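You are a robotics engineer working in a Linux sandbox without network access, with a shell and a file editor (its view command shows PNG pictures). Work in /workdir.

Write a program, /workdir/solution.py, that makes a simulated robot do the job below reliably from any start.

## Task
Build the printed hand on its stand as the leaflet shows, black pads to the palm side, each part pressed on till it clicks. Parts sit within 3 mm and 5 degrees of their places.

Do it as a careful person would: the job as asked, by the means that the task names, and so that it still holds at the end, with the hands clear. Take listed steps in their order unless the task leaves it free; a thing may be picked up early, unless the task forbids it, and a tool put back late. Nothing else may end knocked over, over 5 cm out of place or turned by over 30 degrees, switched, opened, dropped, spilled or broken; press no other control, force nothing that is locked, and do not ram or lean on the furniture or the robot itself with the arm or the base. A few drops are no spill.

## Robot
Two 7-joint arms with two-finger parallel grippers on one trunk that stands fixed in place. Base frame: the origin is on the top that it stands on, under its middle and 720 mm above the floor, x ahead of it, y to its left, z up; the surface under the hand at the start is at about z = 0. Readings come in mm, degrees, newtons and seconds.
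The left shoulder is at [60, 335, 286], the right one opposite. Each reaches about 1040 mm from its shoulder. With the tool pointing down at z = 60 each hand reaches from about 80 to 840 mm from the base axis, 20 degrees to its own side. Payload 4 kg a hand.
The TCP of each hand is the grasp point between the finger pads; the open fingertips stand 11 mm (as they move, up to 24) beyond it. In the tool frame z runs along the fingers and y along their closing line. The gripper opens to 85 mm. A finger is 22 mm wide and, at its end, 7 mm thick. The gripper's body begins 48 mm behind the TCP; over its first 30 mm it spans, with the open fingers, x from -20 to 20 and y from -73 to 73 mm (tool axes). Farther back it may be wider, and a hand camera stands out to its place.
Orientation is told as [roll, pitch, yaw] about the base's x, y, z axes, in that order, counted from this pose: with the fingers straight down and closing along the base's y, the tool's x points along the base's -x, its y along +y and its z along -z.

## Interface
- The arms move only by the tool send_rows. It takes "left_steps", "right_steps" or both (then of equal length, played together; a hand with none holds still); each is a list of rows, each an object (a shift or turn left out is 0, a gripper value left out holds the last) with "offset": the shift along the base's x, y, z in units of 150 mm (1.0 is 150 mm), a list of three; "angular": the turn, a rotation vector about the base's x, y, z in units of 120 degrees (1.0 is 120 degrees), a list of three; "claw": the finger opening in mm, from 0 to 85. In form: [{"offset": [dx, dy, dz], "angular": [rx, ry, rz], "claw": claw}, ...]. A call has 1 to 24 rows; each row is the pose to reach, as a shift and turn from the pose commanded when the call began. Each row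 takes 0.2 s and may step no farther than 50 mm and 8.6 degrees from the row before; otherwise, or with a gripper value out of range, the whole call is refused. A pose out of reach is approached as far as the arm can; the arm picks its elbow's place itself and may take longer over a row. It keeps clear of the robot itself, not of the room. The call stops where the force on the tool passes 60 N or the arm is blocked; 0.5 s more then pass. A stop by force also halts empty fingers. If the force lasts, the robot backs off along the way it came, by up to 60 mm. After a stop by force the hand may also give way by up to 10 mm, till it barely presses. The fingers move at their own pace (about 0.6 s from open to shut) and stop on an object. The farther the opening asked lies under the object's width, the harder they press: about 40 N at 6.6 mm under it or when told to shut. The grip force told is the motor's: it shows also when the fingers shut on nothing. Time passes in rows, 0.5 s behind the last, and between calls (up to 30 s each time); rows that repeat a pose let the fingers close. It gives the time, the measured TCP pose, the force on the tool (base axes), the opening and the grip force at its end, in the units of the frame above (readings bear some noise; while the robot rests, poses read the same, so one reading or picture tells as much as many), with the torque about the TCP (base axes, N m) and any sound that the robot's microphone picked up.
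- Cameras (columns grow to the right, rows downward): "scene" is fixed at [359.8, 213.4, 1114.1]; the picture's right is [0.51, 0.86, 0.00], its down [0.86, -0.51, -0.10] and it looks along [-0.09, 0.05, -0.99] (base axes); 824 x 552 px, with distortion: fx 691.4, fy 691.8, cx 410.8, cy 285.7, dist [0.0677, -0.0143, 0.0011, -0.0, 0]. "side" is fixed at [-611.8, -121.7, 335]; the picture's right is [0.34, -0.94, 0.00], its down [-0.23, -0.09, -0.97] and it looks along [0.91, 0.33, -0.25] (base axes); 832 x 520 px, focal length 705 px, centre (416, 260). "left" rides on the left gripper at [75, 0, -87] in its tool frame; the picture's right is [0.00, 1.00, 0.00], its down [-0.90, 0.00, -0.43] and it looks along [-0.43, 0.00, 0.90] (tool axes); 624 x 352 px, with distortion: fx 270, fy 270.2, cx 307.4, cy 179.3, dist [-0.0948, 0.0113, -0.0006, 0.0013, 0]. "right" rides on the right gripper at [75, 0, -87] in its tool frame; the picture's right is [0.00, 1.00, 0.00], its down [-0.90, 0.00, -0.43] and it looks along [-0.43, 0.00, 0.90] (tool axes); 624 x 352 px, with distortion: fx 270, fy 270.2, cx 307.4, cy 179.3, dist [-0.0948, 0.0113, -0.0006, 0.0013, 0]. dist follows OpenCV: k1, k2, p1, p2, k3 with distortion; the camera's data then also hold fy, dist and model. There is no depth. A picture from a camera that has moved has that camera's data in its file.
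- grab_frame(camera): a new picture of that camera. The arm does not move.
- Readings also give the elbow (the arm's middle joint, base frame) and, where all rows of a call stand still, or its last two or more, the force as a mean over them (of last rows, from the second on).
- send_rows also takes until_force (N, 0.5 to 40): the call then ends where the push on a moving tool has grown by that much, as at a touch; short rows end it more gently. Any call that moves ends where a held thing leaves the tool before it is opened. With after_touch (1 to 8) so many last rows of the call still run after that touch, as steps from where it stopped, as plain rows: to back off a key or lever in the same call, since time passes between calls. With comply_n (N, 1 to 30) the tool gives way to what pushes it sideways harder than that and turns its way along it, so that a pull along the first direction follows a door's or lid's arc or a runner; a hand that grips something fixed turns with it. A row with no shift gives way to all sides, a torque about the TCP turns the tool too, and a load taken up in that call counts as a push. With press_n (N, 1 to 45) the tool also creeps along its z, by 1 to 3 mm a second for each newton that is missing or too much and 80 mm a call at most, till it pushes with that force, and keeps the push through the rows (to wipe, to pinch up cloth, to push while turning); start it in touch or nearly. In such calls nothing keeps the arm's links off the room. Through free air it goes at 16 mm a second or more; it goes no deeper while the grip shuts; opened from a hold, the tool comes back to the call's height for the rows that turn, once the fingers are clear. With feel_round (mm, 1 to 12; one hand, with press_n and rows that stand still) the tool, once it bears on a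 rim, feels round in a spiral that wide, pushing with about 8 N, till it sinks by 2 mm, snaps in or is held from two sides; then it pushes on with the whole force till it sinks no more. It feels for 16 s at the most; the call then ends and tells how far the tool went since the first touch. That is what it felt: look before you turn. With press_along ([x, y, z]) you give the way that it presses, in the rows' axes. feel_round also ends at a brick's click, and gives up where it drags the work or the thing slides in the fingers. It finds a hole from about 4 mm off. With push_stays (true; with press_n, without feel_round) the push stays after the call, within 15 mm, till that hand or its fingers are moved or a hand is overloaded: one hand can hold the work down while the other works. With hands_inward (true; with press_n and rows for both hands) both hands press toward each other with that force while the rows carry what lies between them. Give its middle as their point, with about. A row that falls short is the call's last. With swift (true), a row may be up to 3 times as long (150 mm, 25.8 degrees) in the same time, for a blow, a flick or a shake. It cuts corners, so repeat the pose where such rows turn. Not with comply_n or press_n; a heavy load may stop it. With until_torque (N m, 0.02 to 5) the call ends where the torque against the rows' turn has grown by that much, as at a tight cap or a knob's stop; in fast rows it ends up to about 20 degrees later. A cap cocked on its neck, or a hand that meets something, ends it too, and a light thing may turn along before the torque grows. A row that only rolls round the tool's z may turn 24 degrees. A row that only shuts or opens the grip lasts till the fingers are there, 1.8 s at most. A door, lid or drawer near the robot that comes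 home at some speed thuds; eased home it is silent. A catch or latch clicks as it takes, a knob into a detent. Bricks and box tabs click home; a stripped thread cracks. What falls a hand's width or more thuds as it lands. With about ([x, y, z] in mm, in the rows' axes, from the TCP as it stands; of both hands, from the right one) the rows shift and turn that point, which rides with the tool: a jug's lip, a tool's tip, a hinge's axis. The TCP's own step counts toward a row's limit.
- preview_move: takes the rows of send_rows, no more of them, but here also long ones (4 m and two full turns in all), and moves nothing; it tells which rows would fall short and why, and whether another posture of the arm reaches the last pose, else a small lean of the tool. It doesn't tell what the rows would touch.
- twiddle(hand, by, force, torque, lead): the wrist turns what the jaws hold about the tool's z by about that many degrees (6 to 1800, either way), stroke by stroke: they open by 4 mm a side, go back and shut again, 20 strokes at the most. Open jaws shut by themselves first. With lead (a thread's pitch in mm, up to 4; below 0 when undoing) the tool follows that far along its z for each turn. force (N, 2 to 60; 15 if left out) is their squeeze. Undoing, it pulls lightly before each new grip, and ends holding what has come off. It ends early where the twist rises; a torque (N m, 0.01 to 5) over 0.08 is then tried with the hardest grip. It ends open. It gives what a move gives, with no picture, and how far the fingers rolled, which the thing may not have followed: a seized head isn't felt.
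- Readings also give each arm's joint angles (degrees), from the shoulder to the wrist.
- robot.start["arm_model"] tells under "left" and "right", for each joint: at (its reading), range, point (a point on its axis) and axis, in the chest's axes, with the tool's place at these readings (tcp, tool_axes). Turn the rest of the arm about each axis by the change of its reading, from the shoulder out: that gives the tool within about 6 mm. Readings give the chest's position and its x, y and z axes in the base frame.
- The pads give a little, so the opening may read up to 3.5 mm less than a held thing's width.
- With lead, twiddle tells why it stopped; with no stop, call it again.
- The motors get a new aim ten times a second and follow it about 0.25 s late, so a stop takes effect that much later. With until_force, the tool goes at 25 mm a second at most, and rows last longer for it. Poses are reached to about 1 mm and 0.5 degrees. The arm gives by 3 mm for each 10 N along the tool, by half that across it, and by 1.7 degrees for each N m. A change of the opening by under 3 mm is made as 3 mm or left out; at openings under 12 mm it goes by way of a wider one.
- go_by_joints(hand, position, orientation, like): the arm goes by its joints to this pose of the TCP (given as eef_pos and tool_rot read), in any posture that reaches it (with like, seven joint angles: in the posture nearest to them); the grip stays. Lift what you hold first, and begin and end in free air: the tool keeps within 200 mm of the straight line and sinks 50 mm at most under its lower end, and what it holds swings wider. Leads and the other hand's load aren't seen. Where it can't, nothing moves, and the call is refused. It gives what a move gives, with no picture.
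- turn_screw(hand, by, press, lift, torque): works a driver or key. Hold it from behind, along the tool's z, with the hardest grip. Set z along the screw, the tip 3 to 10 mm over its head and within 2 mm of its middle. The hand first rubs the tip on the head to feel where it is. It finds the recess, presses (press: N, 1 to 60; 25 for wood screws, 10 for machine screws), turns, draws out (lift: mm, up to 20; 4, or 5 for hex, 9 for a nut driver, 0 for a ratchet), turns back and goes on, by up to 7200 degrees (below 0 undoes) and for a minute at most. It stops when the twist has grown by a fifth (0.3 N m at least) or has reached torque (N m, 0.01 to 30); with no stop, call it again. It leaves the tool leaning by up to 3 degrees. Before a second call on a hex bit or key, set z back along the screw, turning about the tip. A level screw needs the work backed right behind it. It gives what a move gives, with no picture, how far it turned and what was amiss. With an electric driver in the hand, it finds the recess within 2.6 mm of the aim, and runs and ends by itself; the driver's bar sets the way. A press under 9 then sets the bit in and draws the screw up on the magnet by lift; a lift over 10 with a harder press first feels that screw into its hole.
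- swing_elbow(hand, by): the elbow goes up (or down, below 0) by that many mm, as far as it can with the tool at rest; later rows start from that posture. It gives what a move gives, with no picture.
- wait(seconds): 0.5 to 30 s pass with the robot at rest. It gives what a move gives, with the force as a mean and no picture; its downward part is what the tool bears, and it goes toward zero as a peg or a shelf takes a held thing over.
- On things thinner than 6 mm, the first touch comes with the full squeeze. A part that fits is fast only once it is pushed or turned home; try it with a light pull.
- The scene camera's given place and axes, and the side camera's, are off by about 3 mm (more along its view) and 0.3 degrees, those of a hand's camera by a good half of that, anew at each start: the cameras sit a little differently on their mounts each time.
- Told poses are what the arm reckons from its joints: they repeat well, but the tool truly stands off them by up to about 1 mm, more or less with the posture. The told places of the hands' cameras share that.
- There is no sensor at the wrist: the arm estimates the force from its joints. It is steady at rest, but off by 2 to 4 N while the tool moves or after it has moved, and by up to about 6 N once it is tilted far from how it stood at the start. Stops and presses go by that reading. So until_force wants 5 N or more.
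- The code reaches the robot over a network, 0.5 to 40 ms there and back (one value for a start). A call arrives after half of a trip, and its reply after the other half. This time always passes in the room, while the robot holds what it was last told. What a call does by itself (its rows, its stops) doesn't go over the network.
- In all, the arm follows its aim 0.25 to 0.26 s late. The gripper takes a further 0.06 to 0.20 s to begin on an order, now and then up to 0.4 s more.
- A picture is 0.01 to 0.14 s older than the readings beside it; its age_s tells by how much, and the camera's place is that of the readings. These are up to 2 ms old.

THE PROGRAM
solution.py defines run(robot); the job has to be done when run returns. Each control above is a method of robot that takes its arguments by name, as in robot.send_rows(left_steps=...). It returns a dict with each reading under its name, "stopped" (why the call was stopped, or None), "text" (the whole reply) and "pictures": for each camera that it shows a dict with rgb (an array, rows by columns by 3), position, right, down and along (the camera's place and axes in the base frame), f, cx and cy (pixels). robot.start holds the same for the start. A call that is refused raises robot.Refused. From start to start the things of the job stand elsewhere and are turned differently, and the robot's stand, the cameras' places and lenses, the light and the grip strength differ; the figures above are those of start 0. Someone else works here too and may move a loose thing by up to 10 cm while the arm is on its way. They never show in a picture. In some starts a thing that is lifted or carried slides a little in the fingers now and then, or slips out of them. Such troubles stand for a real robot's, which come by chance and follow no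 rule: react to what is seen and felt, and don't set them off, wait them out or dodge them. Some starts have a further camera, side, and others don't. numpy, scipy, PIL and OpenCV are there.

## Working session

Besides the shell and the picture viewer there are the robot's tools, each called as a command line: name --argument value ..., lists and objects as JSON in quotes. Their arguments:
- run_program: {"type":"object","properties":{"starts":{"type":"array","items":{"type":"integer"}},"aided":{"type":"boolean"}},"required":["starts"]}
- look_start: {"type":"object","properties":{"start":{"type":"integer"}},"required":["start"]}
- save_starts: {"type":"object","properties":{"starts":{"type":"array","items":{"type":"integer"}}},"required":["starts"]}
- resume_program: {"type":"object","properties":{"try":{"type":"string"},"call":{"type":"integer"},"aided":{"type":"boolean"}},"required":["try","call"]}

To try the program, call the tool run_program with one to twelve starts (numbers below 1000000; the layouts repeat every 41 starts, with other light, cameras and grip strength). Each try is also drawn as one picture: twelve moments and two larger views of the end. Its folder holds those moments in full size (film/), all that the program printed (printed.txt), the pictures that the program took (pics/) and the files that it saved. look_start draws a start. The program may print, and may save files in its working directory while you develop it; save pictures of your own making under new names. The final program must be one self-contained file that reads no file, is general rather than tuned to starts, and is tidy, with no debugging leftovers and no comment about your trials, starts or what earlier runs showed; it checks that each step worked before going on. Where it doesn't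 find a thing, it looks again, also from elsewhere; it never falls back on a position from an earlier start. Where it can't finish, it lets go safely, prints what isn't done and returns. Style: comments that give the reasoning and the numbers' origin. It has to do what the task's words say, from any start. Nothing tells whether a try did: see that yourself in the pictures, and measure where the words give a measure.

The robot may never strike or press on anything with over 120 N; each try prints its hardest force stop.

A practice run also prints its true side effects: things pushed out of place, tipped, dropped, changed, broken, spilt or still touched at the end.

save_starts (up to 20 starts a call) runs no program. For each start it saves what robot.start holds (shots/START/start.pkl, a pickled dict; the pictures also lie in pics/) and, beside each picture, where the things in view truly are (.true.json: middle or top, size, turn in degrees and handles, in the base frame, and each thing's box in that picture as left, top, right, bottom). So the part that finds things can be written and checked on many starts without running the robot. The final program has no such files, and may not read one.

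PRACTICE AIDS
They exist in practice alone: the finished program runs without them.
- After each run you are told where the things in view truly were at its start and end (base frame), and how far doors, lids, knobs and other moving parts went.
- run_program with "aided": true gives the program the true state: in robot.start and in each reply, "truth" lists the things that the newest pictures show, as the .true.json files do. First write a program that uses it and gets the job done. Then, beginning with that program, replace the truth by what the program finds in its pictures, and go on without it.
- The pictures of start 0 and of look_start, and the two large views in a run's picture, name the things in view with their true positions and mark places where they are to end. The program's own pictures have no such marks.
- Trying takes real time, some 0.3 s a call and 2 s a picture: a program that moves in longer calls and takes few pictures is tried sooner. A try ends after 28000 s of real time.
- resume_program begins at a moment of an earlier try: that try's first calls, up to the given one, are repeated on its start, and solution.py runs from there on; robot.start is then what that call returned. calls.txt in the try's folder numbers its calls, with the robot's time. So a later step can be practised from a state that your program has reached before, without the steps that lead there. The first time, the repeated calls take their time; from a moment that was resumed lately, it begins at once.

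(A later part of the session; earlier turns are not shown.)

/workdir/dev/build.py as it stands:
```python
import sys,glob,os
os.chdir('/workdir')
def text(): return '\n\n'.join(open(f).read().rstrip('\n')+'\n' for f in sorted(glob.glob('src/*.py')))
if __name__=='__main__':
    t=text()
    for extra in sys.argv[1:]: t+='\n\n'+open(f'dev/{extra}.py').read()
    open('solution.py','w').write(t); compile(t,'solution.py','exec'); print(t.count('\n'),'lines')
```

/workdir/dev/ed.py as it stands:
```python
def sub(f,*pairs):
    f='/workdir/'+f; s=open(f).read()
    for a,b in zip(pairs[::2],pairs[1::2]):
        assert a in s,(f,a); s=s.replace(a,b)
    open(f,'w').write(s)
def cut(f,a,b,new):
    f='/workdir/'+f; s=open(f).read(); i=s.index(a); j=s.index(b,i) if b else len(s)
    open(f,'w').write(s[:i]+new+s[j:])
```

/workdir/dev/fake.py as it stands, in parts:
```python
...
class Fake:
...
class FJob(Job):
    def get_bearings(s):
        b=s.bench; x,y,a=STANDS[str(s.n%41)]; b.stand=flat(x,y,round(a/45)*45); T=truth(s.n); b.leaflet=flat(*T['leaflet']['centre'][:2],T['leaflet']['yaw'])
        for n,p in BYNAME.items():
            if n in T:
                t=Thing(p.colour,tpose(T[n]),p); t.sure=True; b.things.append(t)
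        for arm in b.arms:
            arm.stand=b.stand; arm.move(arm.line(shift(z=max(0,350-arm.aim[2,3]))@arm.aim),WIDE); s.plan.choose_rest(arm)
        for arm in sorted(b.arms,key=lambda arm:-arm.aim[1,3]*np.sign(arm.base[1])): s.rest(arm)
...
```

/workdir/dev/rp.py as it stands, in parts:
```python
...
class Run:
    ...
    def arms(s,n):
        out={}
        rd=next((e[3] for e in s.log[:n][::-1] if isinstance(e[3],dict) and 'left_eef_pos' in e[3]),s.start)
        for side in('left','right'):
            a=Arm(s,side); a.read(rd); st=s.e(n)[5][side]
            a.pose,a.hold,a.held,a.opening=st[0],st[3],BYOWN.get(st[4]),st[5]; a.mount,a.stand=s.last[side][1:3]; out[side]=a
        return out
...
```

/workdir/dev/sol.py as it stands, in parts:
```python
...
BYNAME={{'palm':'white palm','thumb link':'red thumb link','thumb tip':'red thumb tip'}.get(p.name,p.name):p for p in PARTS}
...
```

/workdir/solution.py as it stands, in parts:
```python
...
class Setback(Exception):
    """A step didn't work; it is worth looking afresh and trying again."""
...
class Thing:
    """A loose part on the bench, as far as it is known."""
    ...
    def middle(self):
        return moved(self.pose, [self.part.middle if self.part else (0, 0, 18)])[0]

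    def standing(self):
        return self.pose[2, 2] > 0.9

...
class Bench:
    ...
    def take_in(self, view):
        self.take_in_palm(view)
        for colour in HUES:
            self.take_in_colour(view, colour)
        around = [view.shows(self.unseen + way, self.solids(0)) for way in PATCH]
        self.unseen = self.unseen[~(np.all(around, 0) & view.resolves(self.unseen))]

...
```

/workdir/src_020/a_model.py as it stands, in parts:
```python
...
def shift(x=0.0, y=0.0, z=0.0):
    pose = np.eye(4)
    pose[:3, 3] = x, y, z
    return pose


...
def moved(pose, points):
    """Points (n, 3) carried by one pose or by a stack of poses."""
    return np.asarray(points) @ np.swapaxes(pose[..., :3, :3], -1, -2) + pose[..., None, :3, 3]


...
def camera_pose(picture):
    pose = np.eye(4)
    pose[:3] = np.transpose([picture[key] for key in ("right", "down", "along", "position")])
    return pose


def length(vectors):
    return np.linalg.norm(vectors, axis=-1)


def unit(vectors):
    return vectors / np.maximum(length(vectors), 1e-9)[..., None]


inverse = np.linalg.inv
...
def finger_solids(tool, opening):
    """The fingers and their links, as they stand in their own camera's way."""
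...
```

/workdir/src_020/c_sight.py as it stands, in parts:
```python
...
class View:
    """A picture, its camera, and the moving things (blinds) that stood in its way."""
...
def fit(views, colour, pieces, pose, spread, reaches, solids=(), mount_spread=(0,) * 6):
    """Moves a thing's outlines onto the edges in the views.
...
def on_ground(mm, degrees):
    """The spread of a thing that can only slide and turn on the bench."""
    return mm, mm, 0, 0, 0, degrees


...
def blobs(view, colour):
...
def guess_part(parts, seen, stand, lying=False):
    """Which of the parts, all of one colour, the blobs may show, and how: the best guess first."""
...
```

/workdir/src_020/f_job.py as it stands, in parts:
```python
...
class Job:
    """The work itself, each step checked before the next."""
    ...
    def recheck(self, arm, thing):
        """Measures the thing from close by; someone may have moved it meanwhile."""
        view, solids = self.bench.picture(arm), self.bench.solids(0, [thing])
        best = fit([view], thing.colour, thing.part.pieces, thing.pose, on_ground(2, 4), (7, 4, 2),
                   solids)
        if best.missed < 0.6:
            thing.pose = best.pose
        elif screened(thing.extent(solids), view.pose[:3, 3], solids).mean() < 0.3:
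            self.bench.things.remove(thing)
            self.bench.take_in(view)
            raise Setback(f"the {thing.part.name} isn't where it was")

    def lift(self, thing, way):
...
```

run_program --starts '[8201,8210,8212,8214,8217,8215,8226,8237,8225,8213]'

```text
start 8201: the program ran to its end; ended at 1166 s after 563 calls; force stops 0; side effects: none; picture: runs/022_start8201/film.png
truly, at the start (base frame, mm): white palm middle [382.0, 571.0, 47.0], turned -25.0 degrees; long yellow link middle [67.0, -95.0, 21.0], turned -112.0 degrees; long green link middle [387.0, 336.0, 25.0], turned 161.0 degrees; long blue link middle [115.0, 247.0, 26.0], turned -123.0 degrees; long orange link middle [42.0, -250.0, 24.0], turned 23.0 degrees; red thumb link middle [287.0, 320.0, 22.0], turned -93.0 degrees; short yellow link middle [416.0, 268.0, 16.0], turned -81.0 degrees; short green link middle [332.0, -63.0, 18.0], turned -167.0 degrees; short blue link middle [162.0, -1.0, 19.0], turned 60.0 degrees; short orange link middle [90.0, 2.0, 18.0], turned -118.0 degrees; red thumb tip middle [293.0, 2.0, 15.0], turned 94.0 degrees; yellow fingertip middle [247.0, -43.0, 12.0], turned 29.0 degrees; green fingertip middle [71.0, 189.0, 13.0], turned 174.0 degrees; blue fingertip middle [574.0, 498.0, 13.0], turned 41.0 degrees; orange fingertip middle [273.0, 374.0, 13.0], turned -137.0 degrees; leaflet middle [578.0, 94.0, 133.0], turned -154.0 degrees
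truly, at the end (base frame, mm): white palm middle [285.0, 190.0, 73.0], turned -135.0 degrees; long yellow link middle [320.0, 225.0, 131.0], turned -135.0 degrees; long green link middle [303.0, 208.0, 135.0], turned -135.0 degrees; long blue link middle [287.0, 192.0, 136.0], turned -135.0 degrees; long orange link middle [270.0, 175.0, 134.0], turned -135.0 degrees; red thumb link middle [250.0, 155.0, 88.0], turned -135.0 degrees; short yellow link middle [320.0, 225.0, 157.0], turned -135.0 degrees; short green link middle [303.0, 208.0, 167.0], turned -135.0 degrees; short blue link middle [287.0, 192.0, 171.0], turned -135.0 degrees; short orange link middle [270.0, 175.0, 166.0], turned -135.0 degrees; red thumb tip middle [250.0, 155.0, 115.0], turned -136.0 degrees; yellow fingertip middle [320.0, 225.0, 174.0], turned -136.0 degrees; green fingertip middle [303.0, 208.0, 188.0], turned -135.0 degrees; blue fingertip middle [287.0, 192.0, 193.0], turned -136.0 degrees; orange fingertip middle [270.0, 175.0, 186.0], turned -135.0 degrees
Setback: the thumb tip isn't where it was.
Setback: stopped (right hand): the held thing left the tool; the commanded pose is now the measured one.
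Setback: the long orange link isn't where it was.
Setback: the long orange link isn't where it was.
Setback: the long orange link isn't where it was.
The hand is built.

start 8210: the program ran to its end; ended at 894 s after 426 calls; force stops 0; side effects: none; picture: runs/022_start8210/film.png
truly, at the start (base frame, mm): white palm middle [83.0, 692.0, 47.0], turned 10.0 degrees; long yellow link middle [175.0, 318.0, 21.0], turned 52.0 degrees; long green link middle [338.0, 286.0, 25.0], turned -154.0 degrees; long blue link middle [63.0, 164.0, 26.0], turned 39.0 degrees; long orange link middle [300.0, 32.0, 24.0], turned -57.0 degrees; red thumb link middle [143.0, 263.0, 22.0], turned -34.0 degrees; short yellow link middle [295.0, 118.0, 16.0], turned 102.0 degrees; short green link middle [254.0, -14.0, 18.0], turned 100.0 degrees; short blue link middle [259.0, -238.0, 19.0], turned -84.0 degrees; short orange link middle [194.0, 72.0, 18.0], turned 138.0 degrees; red thumb tip middle [214.0, -128.0, 15.0], turned -10.0 degrees; yellow fingertip middle [4.0, 78.0, 12.0], turned -33.0 degrees; green fingertip middle [281.0, 595.0, 13.0], turned 5.0 degrees; blue fingertip middle [127.0, 138.0, 13.0], turned 168.0 degrees; orange fingertip middle [241.0, 61.0, 13.0], turned 163.0 degrees; leaflet middle [510.0, 138.0, 133.0], turned -84.0 degrees
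truly, at the end (base frame, mm): white palm middle [217.0, 186.0, 73.0], turned -90.0 degrees; long yellow link middle [217.0, 235.0, 131.0], turned -90.0 degrees; long green link middle [217.0, 212.0, 135.0], turned -90.0 degrees; long blue link middle [217.0, 188.0, 136.0], turned -90.0 degrees; long orange link middle [217.0, 165.0, 134.0], turned -90.0 degrees; red thumb link middle [217.0, 136.0, 88.0], turned -90.0 degrees; short yellow link middle [217.0, 235.0, 157.0], turned -90.0 degrees; short green link middle [217.0, 212.0, 167.0], turned -90.0 degrees; short blue link middle [217.0, 188.0, 171.0], turned -90.0 degrees; short orange link middle [217.0, 165.0, 166.0], turned -91.0 degrees; red thumb tip middle [217.0, 136.0, 115.0], turned -90.0 degrees; yellow fingertip middle [217.0, 235.0, 174.0], turned -90.0 degrees; green fingertip middle [217.0, 212.0, 188.0], turned -90.0 degrees; blue fingertip middle [217.0, 188.0, 193.0], turned -90.0 degrees; orange fingertip middle [217.0, 165.0, 186.0], turned -91.0 degrees
The hand is built.

start 8212: the program ran to its end; ended at 1247 s after 550 calls; force stops 0; side effects: none; picture: runs/022_start8212/film.png
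truly, at the start (base frame, mm): white palm middle [323.0, 492.0, 47.0], turned -22.0 degrees; long yellow link middle [186.0, 71.0, 21.0], turned -176.0 degrees; long green link middle [241.0, 176.0, 25.0], turned 4.0 degrees; long blue link middle [280.0, -197.0, 26.0], turned 71.0 degrees; long orange link middle [221.0, -366.0, 24.0], turned 29.0 degrees; red thumb link middle [336.0, 151.0, 22.0], turned 144.0 degrees; short yellow link middle [184.0, -90.0, 16.0], turned -134.0 degrees; short green link middle [287.0, -137.0, 18.0], turned -142.0 degrees; short blue link middle [327.0, -215.0, 19.0], turned -127.0 degrees; short orange link middle [165.0, -229.0, 18.0], turned 173.0 degrees; red thumb tip middle [395.0, -307.0, 15.0], turned -32.0 degrees; yellow fingertip middle [188.0, -10.0, 12.0], turned -149.0 degrees; green fingertip middle [298.0, 282.0, 13.0], turned -20.0 degrees; blue fingertip middle [290.0, 358.0, 13.0], turned 53.0 degrees; orange fingertip middle [89.0, 28.0, 13.0], turned -143.0 degrees; leaflet middle [536.0, 5.0, 133.0], turned -89.0 degrees
truly, at the end (base frame, mm): white palm middle [267.0, 36.0, 73.0], turned -90.0 degrees; long yellow link middle [267.0, 85.0, 131.0], turned -90.0 degrees; long green link middle [267.0, 62.0, 135.0], turned -90.0 degrees; long blue link middle [267.0, 38.0, 136.0], turned -90.0 degrees; long orange link middle [267.0, 15.0, 134.0], turned -90.0 degrees; red thumb link middle [267.0, -14.0, 88.0], turned -90.0 degrees; short yellow link middle [267.0, 85.0, 157.0], turned -90.0 degrees; short green link middle [267.0, 62.0, 167.0], turned -90.0 degrees; short blue link middle [267.0, 38.0, 171.0], turned -90.0 degrees; short orange link middle [267.0, 15.0, 166.0], turned -90.0 degrees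; red thumb tip middle [267.0, -14.0, 115.0], turned -90.0 degrees; yellow fingertip middle [267.0, 85.0, 174.0], turned -90.0 degrees; green fingertip middle [267.0, 62.0, 188.0], turned -90.0 degrees; blue fingertip middle [267.0, 38.0, 193.0], turned -89.0 degrees; orange fingertip middle [267.0, 15.0, 186.0], turned -90.0 degrees
Setback: the orange fingertip isn't where it was.
Setback: the orange fingertip doesn't go onto its peg.
The hand is built.

start 8214: the program ran to its end; ended at 891 s after 460 calls; force stops 0; side effects: none; picture: runs/022_start8214/film.png
truly, at the start (base frame, mm): white palm middle [240.0, 455.0, 47.0], turned -13.0 degrees; long yellow link middle [99.0, -77.0, 21.0], turned 29.0 degrees; long green link middle [637.0, 276.0, 25.0], turned -51.0 degrees; long blue link middle [415.0, 181.0, 26.0], turned 103.0 degrees; long orange link middle [231.0, 45.0, 24.0], turned 15.0 degrees; red thumb link middle [422.0, 452.0, 22.0], turned -18.0 degrees; short yellow link middle [543.0, 258.0, 16.0], turned 155.0 degrees; short green link middle [124.0, 126.0, 18.0], turned 30.0 degrees; short blue link middle [-16.0, 76.0, 19.0], turned -40.0 degrees; short orange link middle [49.0, -231.0, 18.0], turned -177.0 degrees; red thumb tip middle [74.0, 203.0, 15.0], turned 14.0 degrees; yellow fingertip middle [252.0, 298.0, 12.0], turned -92.0 degrees; green fingertip middle [147.0, 171.0, 13.0], turned 84.0 degrees; blue fingertip middle [498.0, 306.0, 13.0], turned -117.0 degrees; orange fingertip middle [368.0, 91.0, 13.0], turned 36.0 degrees; leaflet middle [481.0, -4.0, 133.0], turned -138.0 degrees
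truly, at the end (base frame, mm): white palm middle [285.0, 190.0, 73.0], turned -135.0 degrees; long yellow link middle [320.0, 225.0, 131.0], turned -134.0 degrees; long green link middle [303.0, 208.0, 135.0], turned -135.0 degrees; long blue link middle [287.0, 192.0, 136.0], turned -135.0 degrees; long orange link middle [270.0, 175.0, 134.0], turned -135.0 degrees; red thumb link middle [250.0, 155.0, 88.0], turned -135.0 degrees; short yellow link middle [320.0, 225.0, 157.0], turned -134.0 degrees; short green link middle [303.0, 208.0, 167.0], turned -134.0 degrees; short blue link middle [287.0, 192.0, 171.0], turned -135.0 degrees; short orange link middle [270.0, 175.0, 166.0], turned -135.0 degrees; red thumb tip middle [250.0, 155.0, 115.0], turned -136.0 degrees; yellow fingertip middle [320.0, 225.0, 174.0], turned -135.0 degrees; green fingertip middle [303.0, 208.0, 188.0], turned -135.0 degrees; blue fingertip middle [287.0, 192.0, 193.0], turned -135.0 degrees; orange fingertip middle [270.0, 175.0, 186.0], turned -134.0 degrees; leaflet middle [481.0, -4.0, 133.0], turned -138.0 degrees
Setback: stopped in row 4 (left hand): the held thing left the tool; the commanded pose is now the measured one.
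Setback: stopped (left hand): the held thing left the tool; the commanded pose is now the measured one.
The hand is built.

start 8217: the program ran to its end; ended at 829 s after 405 calls; force stops 0; side effects: none; picture: runs/022_start8217/film.png
truly, at the start (base frame, mm): white palm middle [505.0, 367.0, 47.0], turned 20.0 degrees; long yellow link middle [381.0, 175.0, 21.0], turned 136.0 degrees; long green link middle [348.0, 323.0, 25.0], turned 87.0 degrees; long blue link middle [51.0, 102.0, 26.0], turned -42.0 degrees; long orange link middle [265.0, 20.0, 24.0], turned -12.0 degrees; red thumb link middle [404.0, 312.0, 22.0], turned -27.0 degrees; short yellow link middle [596.0, 498.0, 16.0], turned 74.0 degrees; short green link middle [361.0, 85.0, 18.0], turned -133.0 degrees; short blue link middle [164.0, 265.0, 19.0], turned -89.0 degrees; short orange link middle [326.0, 109.0, 18.0], turned -4.0 degrees; red thumb tip middle [72.0, -58.0, 15.0], turned 47.0 degrees; yellow fingertip middle [121.0, -23.0, 12.0], turned -139.0 degrees; green fingertip middle [391.0, 229.0, 13.0], turned 59.0 degrees; blue fingertip middle [237.0, 274.0, 13.0], turned -37.0 degrees; orange fingertip middle [304.0, 354.0, 13.0], turned 65.0 degrees; leaflet middle [503.0, -9.0, 133.0], turned -127.0 degrees
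truly, at the end (base frame, mm): white palm middle [285.0, 190.0, 73.0], turned -135.0 degrees; long yellow link middle [320.0, 225.0, 131.0], turned -135.0 degrees; long green link middle [303.0, 208.0, 135.0], turned -136.0 degrees; long blue link middle [287.0, 192.0, 136.0], turned -135.0 degrees; long orange link middle [270.0, 175.0, 134.0], turned -135.0 degrees; red thumb link middle [250.0, 155.0, 88.0], turned -135.0 degrees; short yellow link middle [320.0, 225.0, 157.0], turned -135.0 degrees; short green link middle [303.0, 208.0, 167.0], turned -135.0 degrees; short blue link middle [287.0, 192.0, 171.0], turned -136.0 degrees; short orange link middle [270.0, 175.0, 166.0], turned -135.0 degrees; red thumb tip middle [250.0, 155.0, 115.0], turned -135.0 degrees; yellow fingertip middle [320.0, 225.0, 174.0], turned -134.0 degrees; green fingertip middle [303.0, 208.0, 188.0], turned -135.0 degrees; blue fingertip middle [287.0, 192.0, 193.0], turned -135.0 degrees; orange fingertip middle [270.0, 175.0, 186.0], turned -135.0 degrees; leaflet middle [503.0, -9.0, 133.0], turned -127.0 degrees
The hand is built.

start 8215: the program ran to its end; ended at 1089 s after 530 calls; force stops 0; side effects: none; picture: runs/022_start8215/film.png
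truly, at the start (base frame, mm): white palm middle [372.0, 261.0, 47.0], turned -88.0 degrees; long yellow link middle [388.0, -286.0, 21.0], turned -172.0 degrees; long green link middle [380.0, -190.0, 25.0], turned -3.0 degrees; long blue link middle [276.0, -344.0, 26.0], turned -100.0 degrees; long orange link middle [305.0, -493.0, 24.0], turned -157.0 degrees; red thumb link middle [231.0, -41.0, 22.0], turned -176.0 degrees; short yellow link middle [117.0, 252.0, 16.0], turned 86.0 degrees; short green link middle [345.0, -379.0, 18.0], turned 17.0 degrees; short blue link middle [130.0, -236.0, 19.0], turned -169.0 degrees; short orange link middle [213.0, -328.0, 18.0], turned 174.0 degrees; red thumb tip middle [177.0, -402.0, 15.0], turned 31.0 degrees; yellow fingertip middle [379.0, -132.0, 12.0], turned 152.0 degrees; green fingertip middle [256.0, -247.0, 13.0], turned 84.0 degrees; blue fingertip middle [180.0, -61.0, 13.0], turned 55.0 degrees; orange fingertip middle [377.0, -327.0, 13.0], turned 153.0 degrees; leaflet middle [532.0, -41.0, 133.0], turned -96.0 degrees
truly, at the end (base frame, mm): white palm middle [267.0, -164.0, 73.0], turned -89.0 degrees; long yellow link middle [267.0, -115.0, 131.0], turned -89.0 degrees; long green link middle [267.0, -138.0, 135.0], turned -90.0 degrees; long blue link middle [267.0, -162.0, 136.0], turned -90.0 degrees; long orange link middle [267.0, -185.0, 134.0], turned -89.0 degrees; red thumb link middle [268.0, -214.0, 88.0], turned -90.0 degrees; short yellow link middle [267.0, -115.0, 157.0], turned -90.0 degrees; short green link middle [267.0, -138.0, 167.0], turned -90.0 degrees; short blue link middle [267.0, -162.0, 171.0], turned -91.0 degrees; short orange link middle [267.0, -185.0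, 166.0], turned -90.0 degrees; red thumb tip middle [268.0, -214.0, 115.0], turned -89.0 degrees; yellow fingertip middle [267.0, -115.0, 174.0], turned -90.0 degrees; green fingertip middle [267.0, -138.0, 188.0], turned -90.0 degrees; blue fingertip middle [267.0, -162.0, 193.0], turned -91.0 degrees; orange fingertip middle [267.0, -185.0, 186.0], turned -91.0 degrees
Setback: stopped (left hand): the held thing left the tool; the commanded pose is now the measured one.
Setback: stopped (right hand): the held thing left the tool; the commanded pose is now the measured one.
Setback: no clear way for the short yellow link.
The hand is built.

start 8226: the program ran to its end; ended at 1082 s after 509 calls; force stops 0; side effects: none; picture: runs/022_start8226/film.png
truly, at the start (base frame, mm): white palm middle [273.0, 470.0, 47.0], turned -55.0 degrees; long yellow link middle [90.0, -196.0, 21.0], turned -116.0 degrees; long green link middle [531.0, 383.0, 25.0], turned -37.0 degrees; long blue link middle [165.0, 81.0, 26.0], turned -34.0 degrees; long orange link middle [128.0, -134.0, 24.0], turned -127.0 degrees; red thumb link middle [353.0, 179.0, 22.0], turned -137.0 degrees; short yellow link middle [218.0, 329.0, 16.0], turned 90.0 degrees; short green link middle [229.0, 32.0, 18.0], turned -75.0 degrees; short blue link middle [13.0, -248.0, 19.0], turned 45.0 degrees; short orange link middle [16.0, -150.0, 18.0], turned -65.0 degrees; red thumb tip middle [-57.0, -123.0, 15.0], turned -155.0 degrees; yellow fingertip middle [-98.0, 16.0, 12.0], turned -149.0 degrees; green fingertip middle [131.0, 241.0, 13.0], turned 42.0 degrees; blue fingertip middle [326.0, 106.0, 13.0], turned -123.0 degrees; orange fingertip middle [155.0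, -46.0, 13.0], turned -105.0 degrees; leaflet middle [433.0, -20.0, 133.0], turned -141.0 degrees
truly, at the end (base frame, mm): white palm middle [214.0, 119.0, 73.0], turned -135.0 degrees; long yellow link middle [249.0, 154.0, 131.0], turned -136.0 degrees; long green link middle [232.0, 138.0, 135.0], turned -135.0 degrees; long blue link middle [216.0, 121.0, 136.0], turned -136.0 degrees; long orange link middle [199.0, 104.0, 134.0], turned -135.0 degrees; red thumb link middle [179.0, 84.0, 88.0], turned -135.0 degrees; short yellow link middle [249.0, 154.0, 157.0], turned -136.0 degrees; short green link middle [232.0, 138.0, 167.0], turned -135.0 degrees; short blue link middle [216.0, 121.0, 171.0], turned -136.0 degrees; short orange link middle [199.0, 104.0, 166.0], turned -136.0 degrees; red thumb tip middle [179.0, 84.0, 115.0], turned -135.0 degrees; yellow fingertip middle [249.0, 154.0, 174.0], turned -136.0 degrees; green fingertip middle [232.0, 138.0, 188.0], turned -135.0 degrees; blue fingertip middle [216.0, 121.0, 193.0], turned -136.0 degrees; orange fingertip middle [199.0, 104.0, 186.0], turned -135.0 degrees; leaflet middle [433.0, -20.0, 133.0], turned -141.0 degrees
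The hand is built.

start 8237: the program ran to its end; ended at 845 s after 428 calls; force stops 0; side effects: none; picture: runs/022_start8237/film.png
truly, at the start (base frame, mm): white palm middle [238.0, 395.0, 47.0], turned -82.0 degrees; long yellow link middle [128.0, 50.0, 21.0], turned -102.0 degrees; long green link middle [377.0, 277.0, 25.0], turned -162.0 degrees; long blue link middle [62.0, -131.0, 26.0], turned 108.0 degrees; long orange link middle [-34.0, -67.0, 24.0], turned 68.0 degrees; red thumb link middle [206.0, 100.0, 22.0], turned 37.0 degrees; short yellow link middle [427.0, 350.0, 16.0], turned 39.0 degrees; short green link middle [-9.0, 95.0, 18.0], turned -120.0 degrees; short blue link middle [366.0, 112.0, 19.0], turned -140.0 degrees; short orange link middle [39.0, 102.0, 18.0], turned -109.0 degrees; red thumb tip middle [79.0, 222.0, 15.0], turned 176.0 degrees; yellow fingertip middle [152.0, 130.0, 12.0], turned 30.0 degrees; green fingertip middle [253.0, -27.0, 13.0], turned -69.0 degrees; blue fingertip middle [260.0, 298.0, 13.0], turned -75.0 degrees; orange fingertip middle [509.0, 264.0, 13.0], turned 168.0 degrees; leaflet middle [446.0, -58.0, 133.0], turned -125.0 degrees
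truly, at the end (base frame, mm): white palm middle [285.0, 190.0, 73.0], turned -135.0 degrees; long yellow link middle [320.0, 225.0, 131.0], turned -135.0 degrees; long green link middle [303.0, 208.0, 135.0], turned -135.0 degrees; long blue link middle [287.0, 192.0, 136.0], turned -135.0 degrees; long orange link middle [270.0, 175.0, 134.0], turned -135.0 degrees; red thumb link middle [250.0, 155.0, 88.0], turned -134.0 degrees; short yellow link middle [320.0, 225.0, 157.0], turned -135.0 degrees; short green link middle [303.0, 208.0, 167.0], turned -135.0 degrees; short blue link middle [287.0, 192.0, 171.0], turned -135.0 degrees; short orange link middle [270.0, 175.0, 166.0], turned -135.0 degrees; red thumb tip middle [250.0, 155.0, 115.0], turned -135.0 degrees; yellow fingertip middle [320.0, 225.0, 174.0], turned -135.0 degrees; green fingertip middle [303.0, 208.0, 188.0], turned -135.0 degrees; blue fingertip middle [287.0, 192.0, 193.0], turned -136.0 degrees; orange fingertip middle [270.0, 175.0, 186.0], turned -135.0 degrees; leaflet middle [446.0, -58.0, 133.0], turned -125.0 degrees
Setback: stopped in row 4 (right hand): the held thing left the tool; the commanded pose is now the measured one.
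The hand is built.

start 8225: the program ran to its end; ended at 1321 s after 555 calls; force stops 0; side effects: none; picture: runs/022_start8225/film.png
truly, at the start (base frame, mm): white palm middle [450.0, 300.0, 47.0], turned -118.0 degrees; long yellow link middle [318.0, 313.0, 21.0], turned -86.0 degrees; long green link middle [363.0, 146.0, 25.0], turned 112.0 degrees; long blue link middle [105.0, -144.0, 26.0], turned -69.0 degrees; long orange link middle [168.0, 112.0, 24.0], turned 12.0 degrees; red thumb link middle [295.0, 102.0, 22.0], turned 165.0 degrees; short yellow link middle [428.0, 359.0, 16.0], turned 129.0 degrees; short green link middle [115.0, 238.0, 18.0], turned 23.0 degrees; short blue link middle [42.0, -149.0, 19.0], turned -151.0 degrees; short orange link middle [136.0, -30.0, 18.0], turned 34.0 degrees; red thumb tip middle [114.0, 45.0, 15.0], turned 133.0 degrees; yellow fingertip middle [-29.0, 70.0, 12.0], turned 167.0 degrees; green fingertip middle [426.0, 199.0, 13.0], turned -145.0 degrees; blue fingertip middle [263.0, 493.0, 13.0], turned 130.0 degrees; orange fingertip middle [596.0, 312.0, 13.0], turned -104.0 degrees; leaflet middle [471.0, -28.0, 133.0], turned -122.0 degrees
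truly, at the end (base frame, mm): white palm middle [285.0, 190.0, 73.0], turned -135.0 degrees; long yellow link middle [320.0, 225.0, 131.0], turned -135.0 degrees; long green link middle [303.0, 208.0, 135.0], turned -135.0 degrees; long blue link middle [287.0, 192.0, 136.0], turned -134.0 degrees; long orange link middle [270.0, 175.0, 134.0], turned -135.0 degrees; red thumb link middle [250.0, 155.0, 88.0], turned -135.0 degrees; short yellow link middle [320.0, 225.0, 157.0], turned -135.0 degrees; short green link middle [303.0, 208.0, 167.0], turned -136.0 degrees; short blue link middle [287.0, 192.0, 171.0], turned -135.0 degrees; short orange link middle [270.0, 175.0, 166.0], turned -135.0 degrees; red thumb tip middle [250.0, 155.0, 115.0], turned -135.0 degrees; yellow fingertip middle [320.0, 225.0, 174.0], turned -135.0 degrees; green fingertip middle [303.0, 208.0, 188.0], turned -135.0 degrees; blue fingertip middle [287.0, 192.0, 193.0], turned -135.0 degrees; orange fingertip middle [270.0, 175.0, 186.0], turned -135.0 degrees; leaflet middle [471.0, -28.0, 133.0], turned -122.0 degrees
The hand is built.

start 8213: the program ran to its end; ended at 1121 s after 488 calls; force stops 0; side effects: none; picture: runs/022_start8213/film.png
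truly, at the start (base frame, mm): white palm middle [153.0, -190.0, 47.0], turned -58.0 degrees; long yellow link middle [429.0, -548.0, 21.0], turned 7.0 degrees; long green link middle [91.0, -46.0, 25.0], turned -134.0 degrees; long blue link middle [394.0, -492.0, 26.0], turned -2.0 degrees; long orange link middle [470.0, -280.0, 24.0], turned 14.0 degrees; red thumb link middle [371.0, -358.0, 22.0], turned -68.0 degrees; short yellow link middle [285.0, -130.0, 16.0], turned -178.0 degrees; short green link middle [590.0, -429.0, 18.0], turned -11.0 degrees; short blue link middle [364.0, -434.0, 19.0], turned -149.0 degrees; short orange link middle [564.0, -519.0, 18.0], turned -56.0 degrees; red thumb tip middle [495.0, -483.0, 15.0], turned 117.0 degrees; yellow fingertip middle [480.0, -389.0, 12.0], turned 57.0 degrees; green fingertip middle [390.0, -204.0, 13.0], turned -75.0 degrees; blue fingertip middle [303.0, -387.0, 13.0], turned -86.0 degrees; orange fingertip middle [209.0, 129.0, 13.0], turned 120.0 degrees; leaflet middle [481.0, -40.0, 133.0], turned -36.0 degrees
truly, at the end (base frame, mm): white palm middle [305.0, -281.0, 73.0], turned -45.0 degrees; long yellow link middle [270.0, -246.0, 131.0], turned -45.0 degrees; long green link middle [287.0, -263.0, 135.0], turned -45.0 degrees; long blue link middle [303.0, -279.0, 136.0], turned -46.0 degrees; long orange link middle [320.0, -296.0, 134.0], turned -46.0 degrees; red thumb link middle [340.0, -316.0, 88.0], turned -45.0 degrees; short yellow link middle [270.0, -246.0, 157.0], turned -45.0 degrees; short green link middle [287.0, -263.0, 167.0], turned -46.0 degrees; short blue link middle [303.0, -279.0, 171.0], turned -45.0 degrees; short orange link middle [320.0, -296.0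, 166.0], turned -46.0 degrees; red thumb tip middle [340.0, -316.0, 115.0], turned -45.0 degrees; yellow fingertip middle [270.0, -246.0, 174.0], turned -45.0 degrees; green fingertip middle [287.0, -263.0, 188.0], turned -46.0 degrees; blue fingertip middle [303.0, -279.0, 193.0], turned -45.0 degrees; orange fingertip middle [320.0, -296.0, 186.0], turned -45.0 degrees; leaflet middle [481.0, -40.0, 133.0], turned -36.0 degrees
Setback: the palm isn't where it was.
The hand is built.
```

```bash
cd /workdir; cp solution.py dev/solution_022.py; rm -rf src_022; cp -r src src_022; python - <<'EOF'
import json,glob,os
d='runs/022_start8201'
L=[l.split() for l in open(d+'/calls.txt')]
fs=[f for f in sorted(glob.glob(d+'/pics/*.json'),key=lambda f:int(os.path.basename(f).split('_')[0])) if not os.path.basename(f).startswith('000')]
it=iter(fs); N=[os.path.basename(next(it))[:-5] if l[3]=='grab_frame' else l[3][0] for l in L]
hits=[(L[i][1],N[i-3:i+1]) for i in range(3,len(N)-1) if 'scene' in N[i+1] and N[i][-1]=='t' and N[i-3:i]!=['s']*3]
print(hits[1:])
import cv2,numpy as np
ims=[cv2.resize(cv2.imread(f'{d}/pics/{h[1][-1]}.png')[40:300,182:442],(260,260)) for h in hits[-4:]]
cv2.imwrite('v/m.png',np.hstack(ims))
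EOF
```

```text
[('298.4', ['g', 'g', 's', '140_right']), ('487.2', ['243_right', 's', 'g', '246_right']), ('510.8', ['g', 's', 'g', '255_left']), ('554.3', ['g', 's', 'g', '274_left'])]
```

View /workdir/v/m.png

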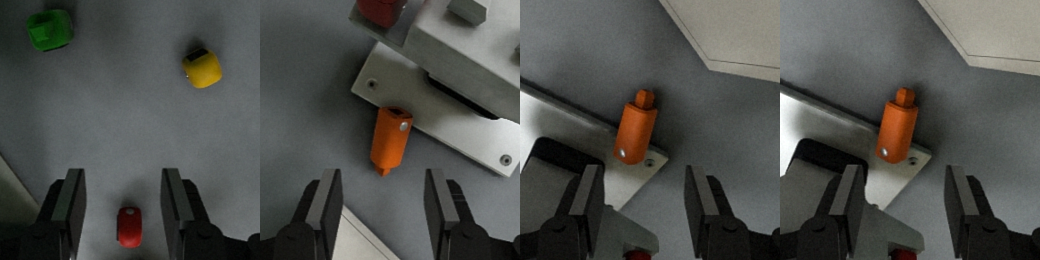

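```bash
cd /workdir/dev; export OMP_NUM_THREADS=1 OPENBLAS_NUM_THREADS=1; cat > t01.py <<'EOF'
from fake import *
d='/workdir/runs/022_start8201/pics/'
r=Fake(1); j=FJob(r); j.n=1; j.log=['']; j.get_bearings(); b=j.bench; part=BYNAME['long orange link']; g=np.random.default_rng(0)
for n in('246_right','255_left','274_left'):
    a=b.arms['right' in n]; pic=dict(json.load(open(d+n+'.json')),rgb=cv2.imread(d+n+'.png')[...,::-1]); T=camera_pose(pic)@inverse(a.camera)
    v=View(pic,finger_solids(T,38)); bl=min(blobs(v,'orange'),key=lambda x:length(x.pixel-(310,175)))
    P=guess_part([part],[bl],b.stand,True)[0].pose; o=[]
    for mm in(0,3,5,8):
        Q=[shift(*mm*unit(g.normal(size=2)))@P for _ in range(8)]
        o.append([np.median([fit([v],'orange',part.pieces,q,*s).missed for q in Q]).round(2).item() for s in((on_ground(2,4),(7,4,2)),(on_ground(5,10),(18,12,7,4,2)))])
    print(n,moved(inverse(T)@P,[part.middle])[0].round(),o)
EOF
python t01.py
```

```text
246_right [-5.  3. 81.] [[0.37, 0.39], [0.4, 0.38], [0.43, 0.37], [0.74, 0.39]]
255_left [ 3. -7. 80.] [[0.41, 0.39], [0.41, 0.4], [0.4, 0.41], [0.68, 0.41]]
274_left [ 3. -6. 80.] [[0.4, 0.39], [0.35, 0.39], [0.39, 0.38], [0.68, 0.39]]
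```

```bash
cd /workdir; export OMP_NUM_THREADS=1 OPENBLAS_NUM_THREADS=1; cat > /tmp/e5.py <<'EOF'
import sys; sys.path.insert(0,'dev')
from ed import *
sub('src/f_job.py',
'''            self.bench.things.remove(thing)
            self.bench.take_in(view)
            raise Setback(f"the {thing.part.name} isn't where it was")
''','''            # A fallen part that lies tilted on the plate's edge is placed up to 8 mm wrong from
            # afar. A wider search mends that; its grip has to be planned anew all the same.
            best = fit([view], thing.colour, thing.part.pieces, thing.pose, on_ground(5, 10),
                       (18, 12, 7, 4, 2), solids)
            thing.pose = best.pose
            if thing.standing() or best.missed > 0.5:
                self.bench.things.remove(thing)
                self.bench.take_in(view)
            raise Setback(f"the {thing.part.name} isn't where it was")
''')
EOF
python /tmp/e5.py; python dev/build.py; awk 'length>100' solution.py | wc -l; cd dev; cat >> t01.py <<'EOF'
    b.things=[t for t in b.things if t.part is not part]; th=Thing('orange',shift(*8*T[:2,1])@P,part,True); b.things.append(th); b.picture=lambda arm:v
    for _ in range(2):
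        try: Job.recheck(j,a,th); print(' passed',end='')
        except Setback as e: print(' setback, kept',th in b.things,end='')
    print(' off',length(th.middle()-moved(P,[part.middle])[0]).round(1))
EOF
python t01.py | grep -v '^2'
```

```text
1849 lines
0
 setback, kept True passed off 0.8
 setback, kept True passed off 2.5
 setback, kept True passed off 3.3
```

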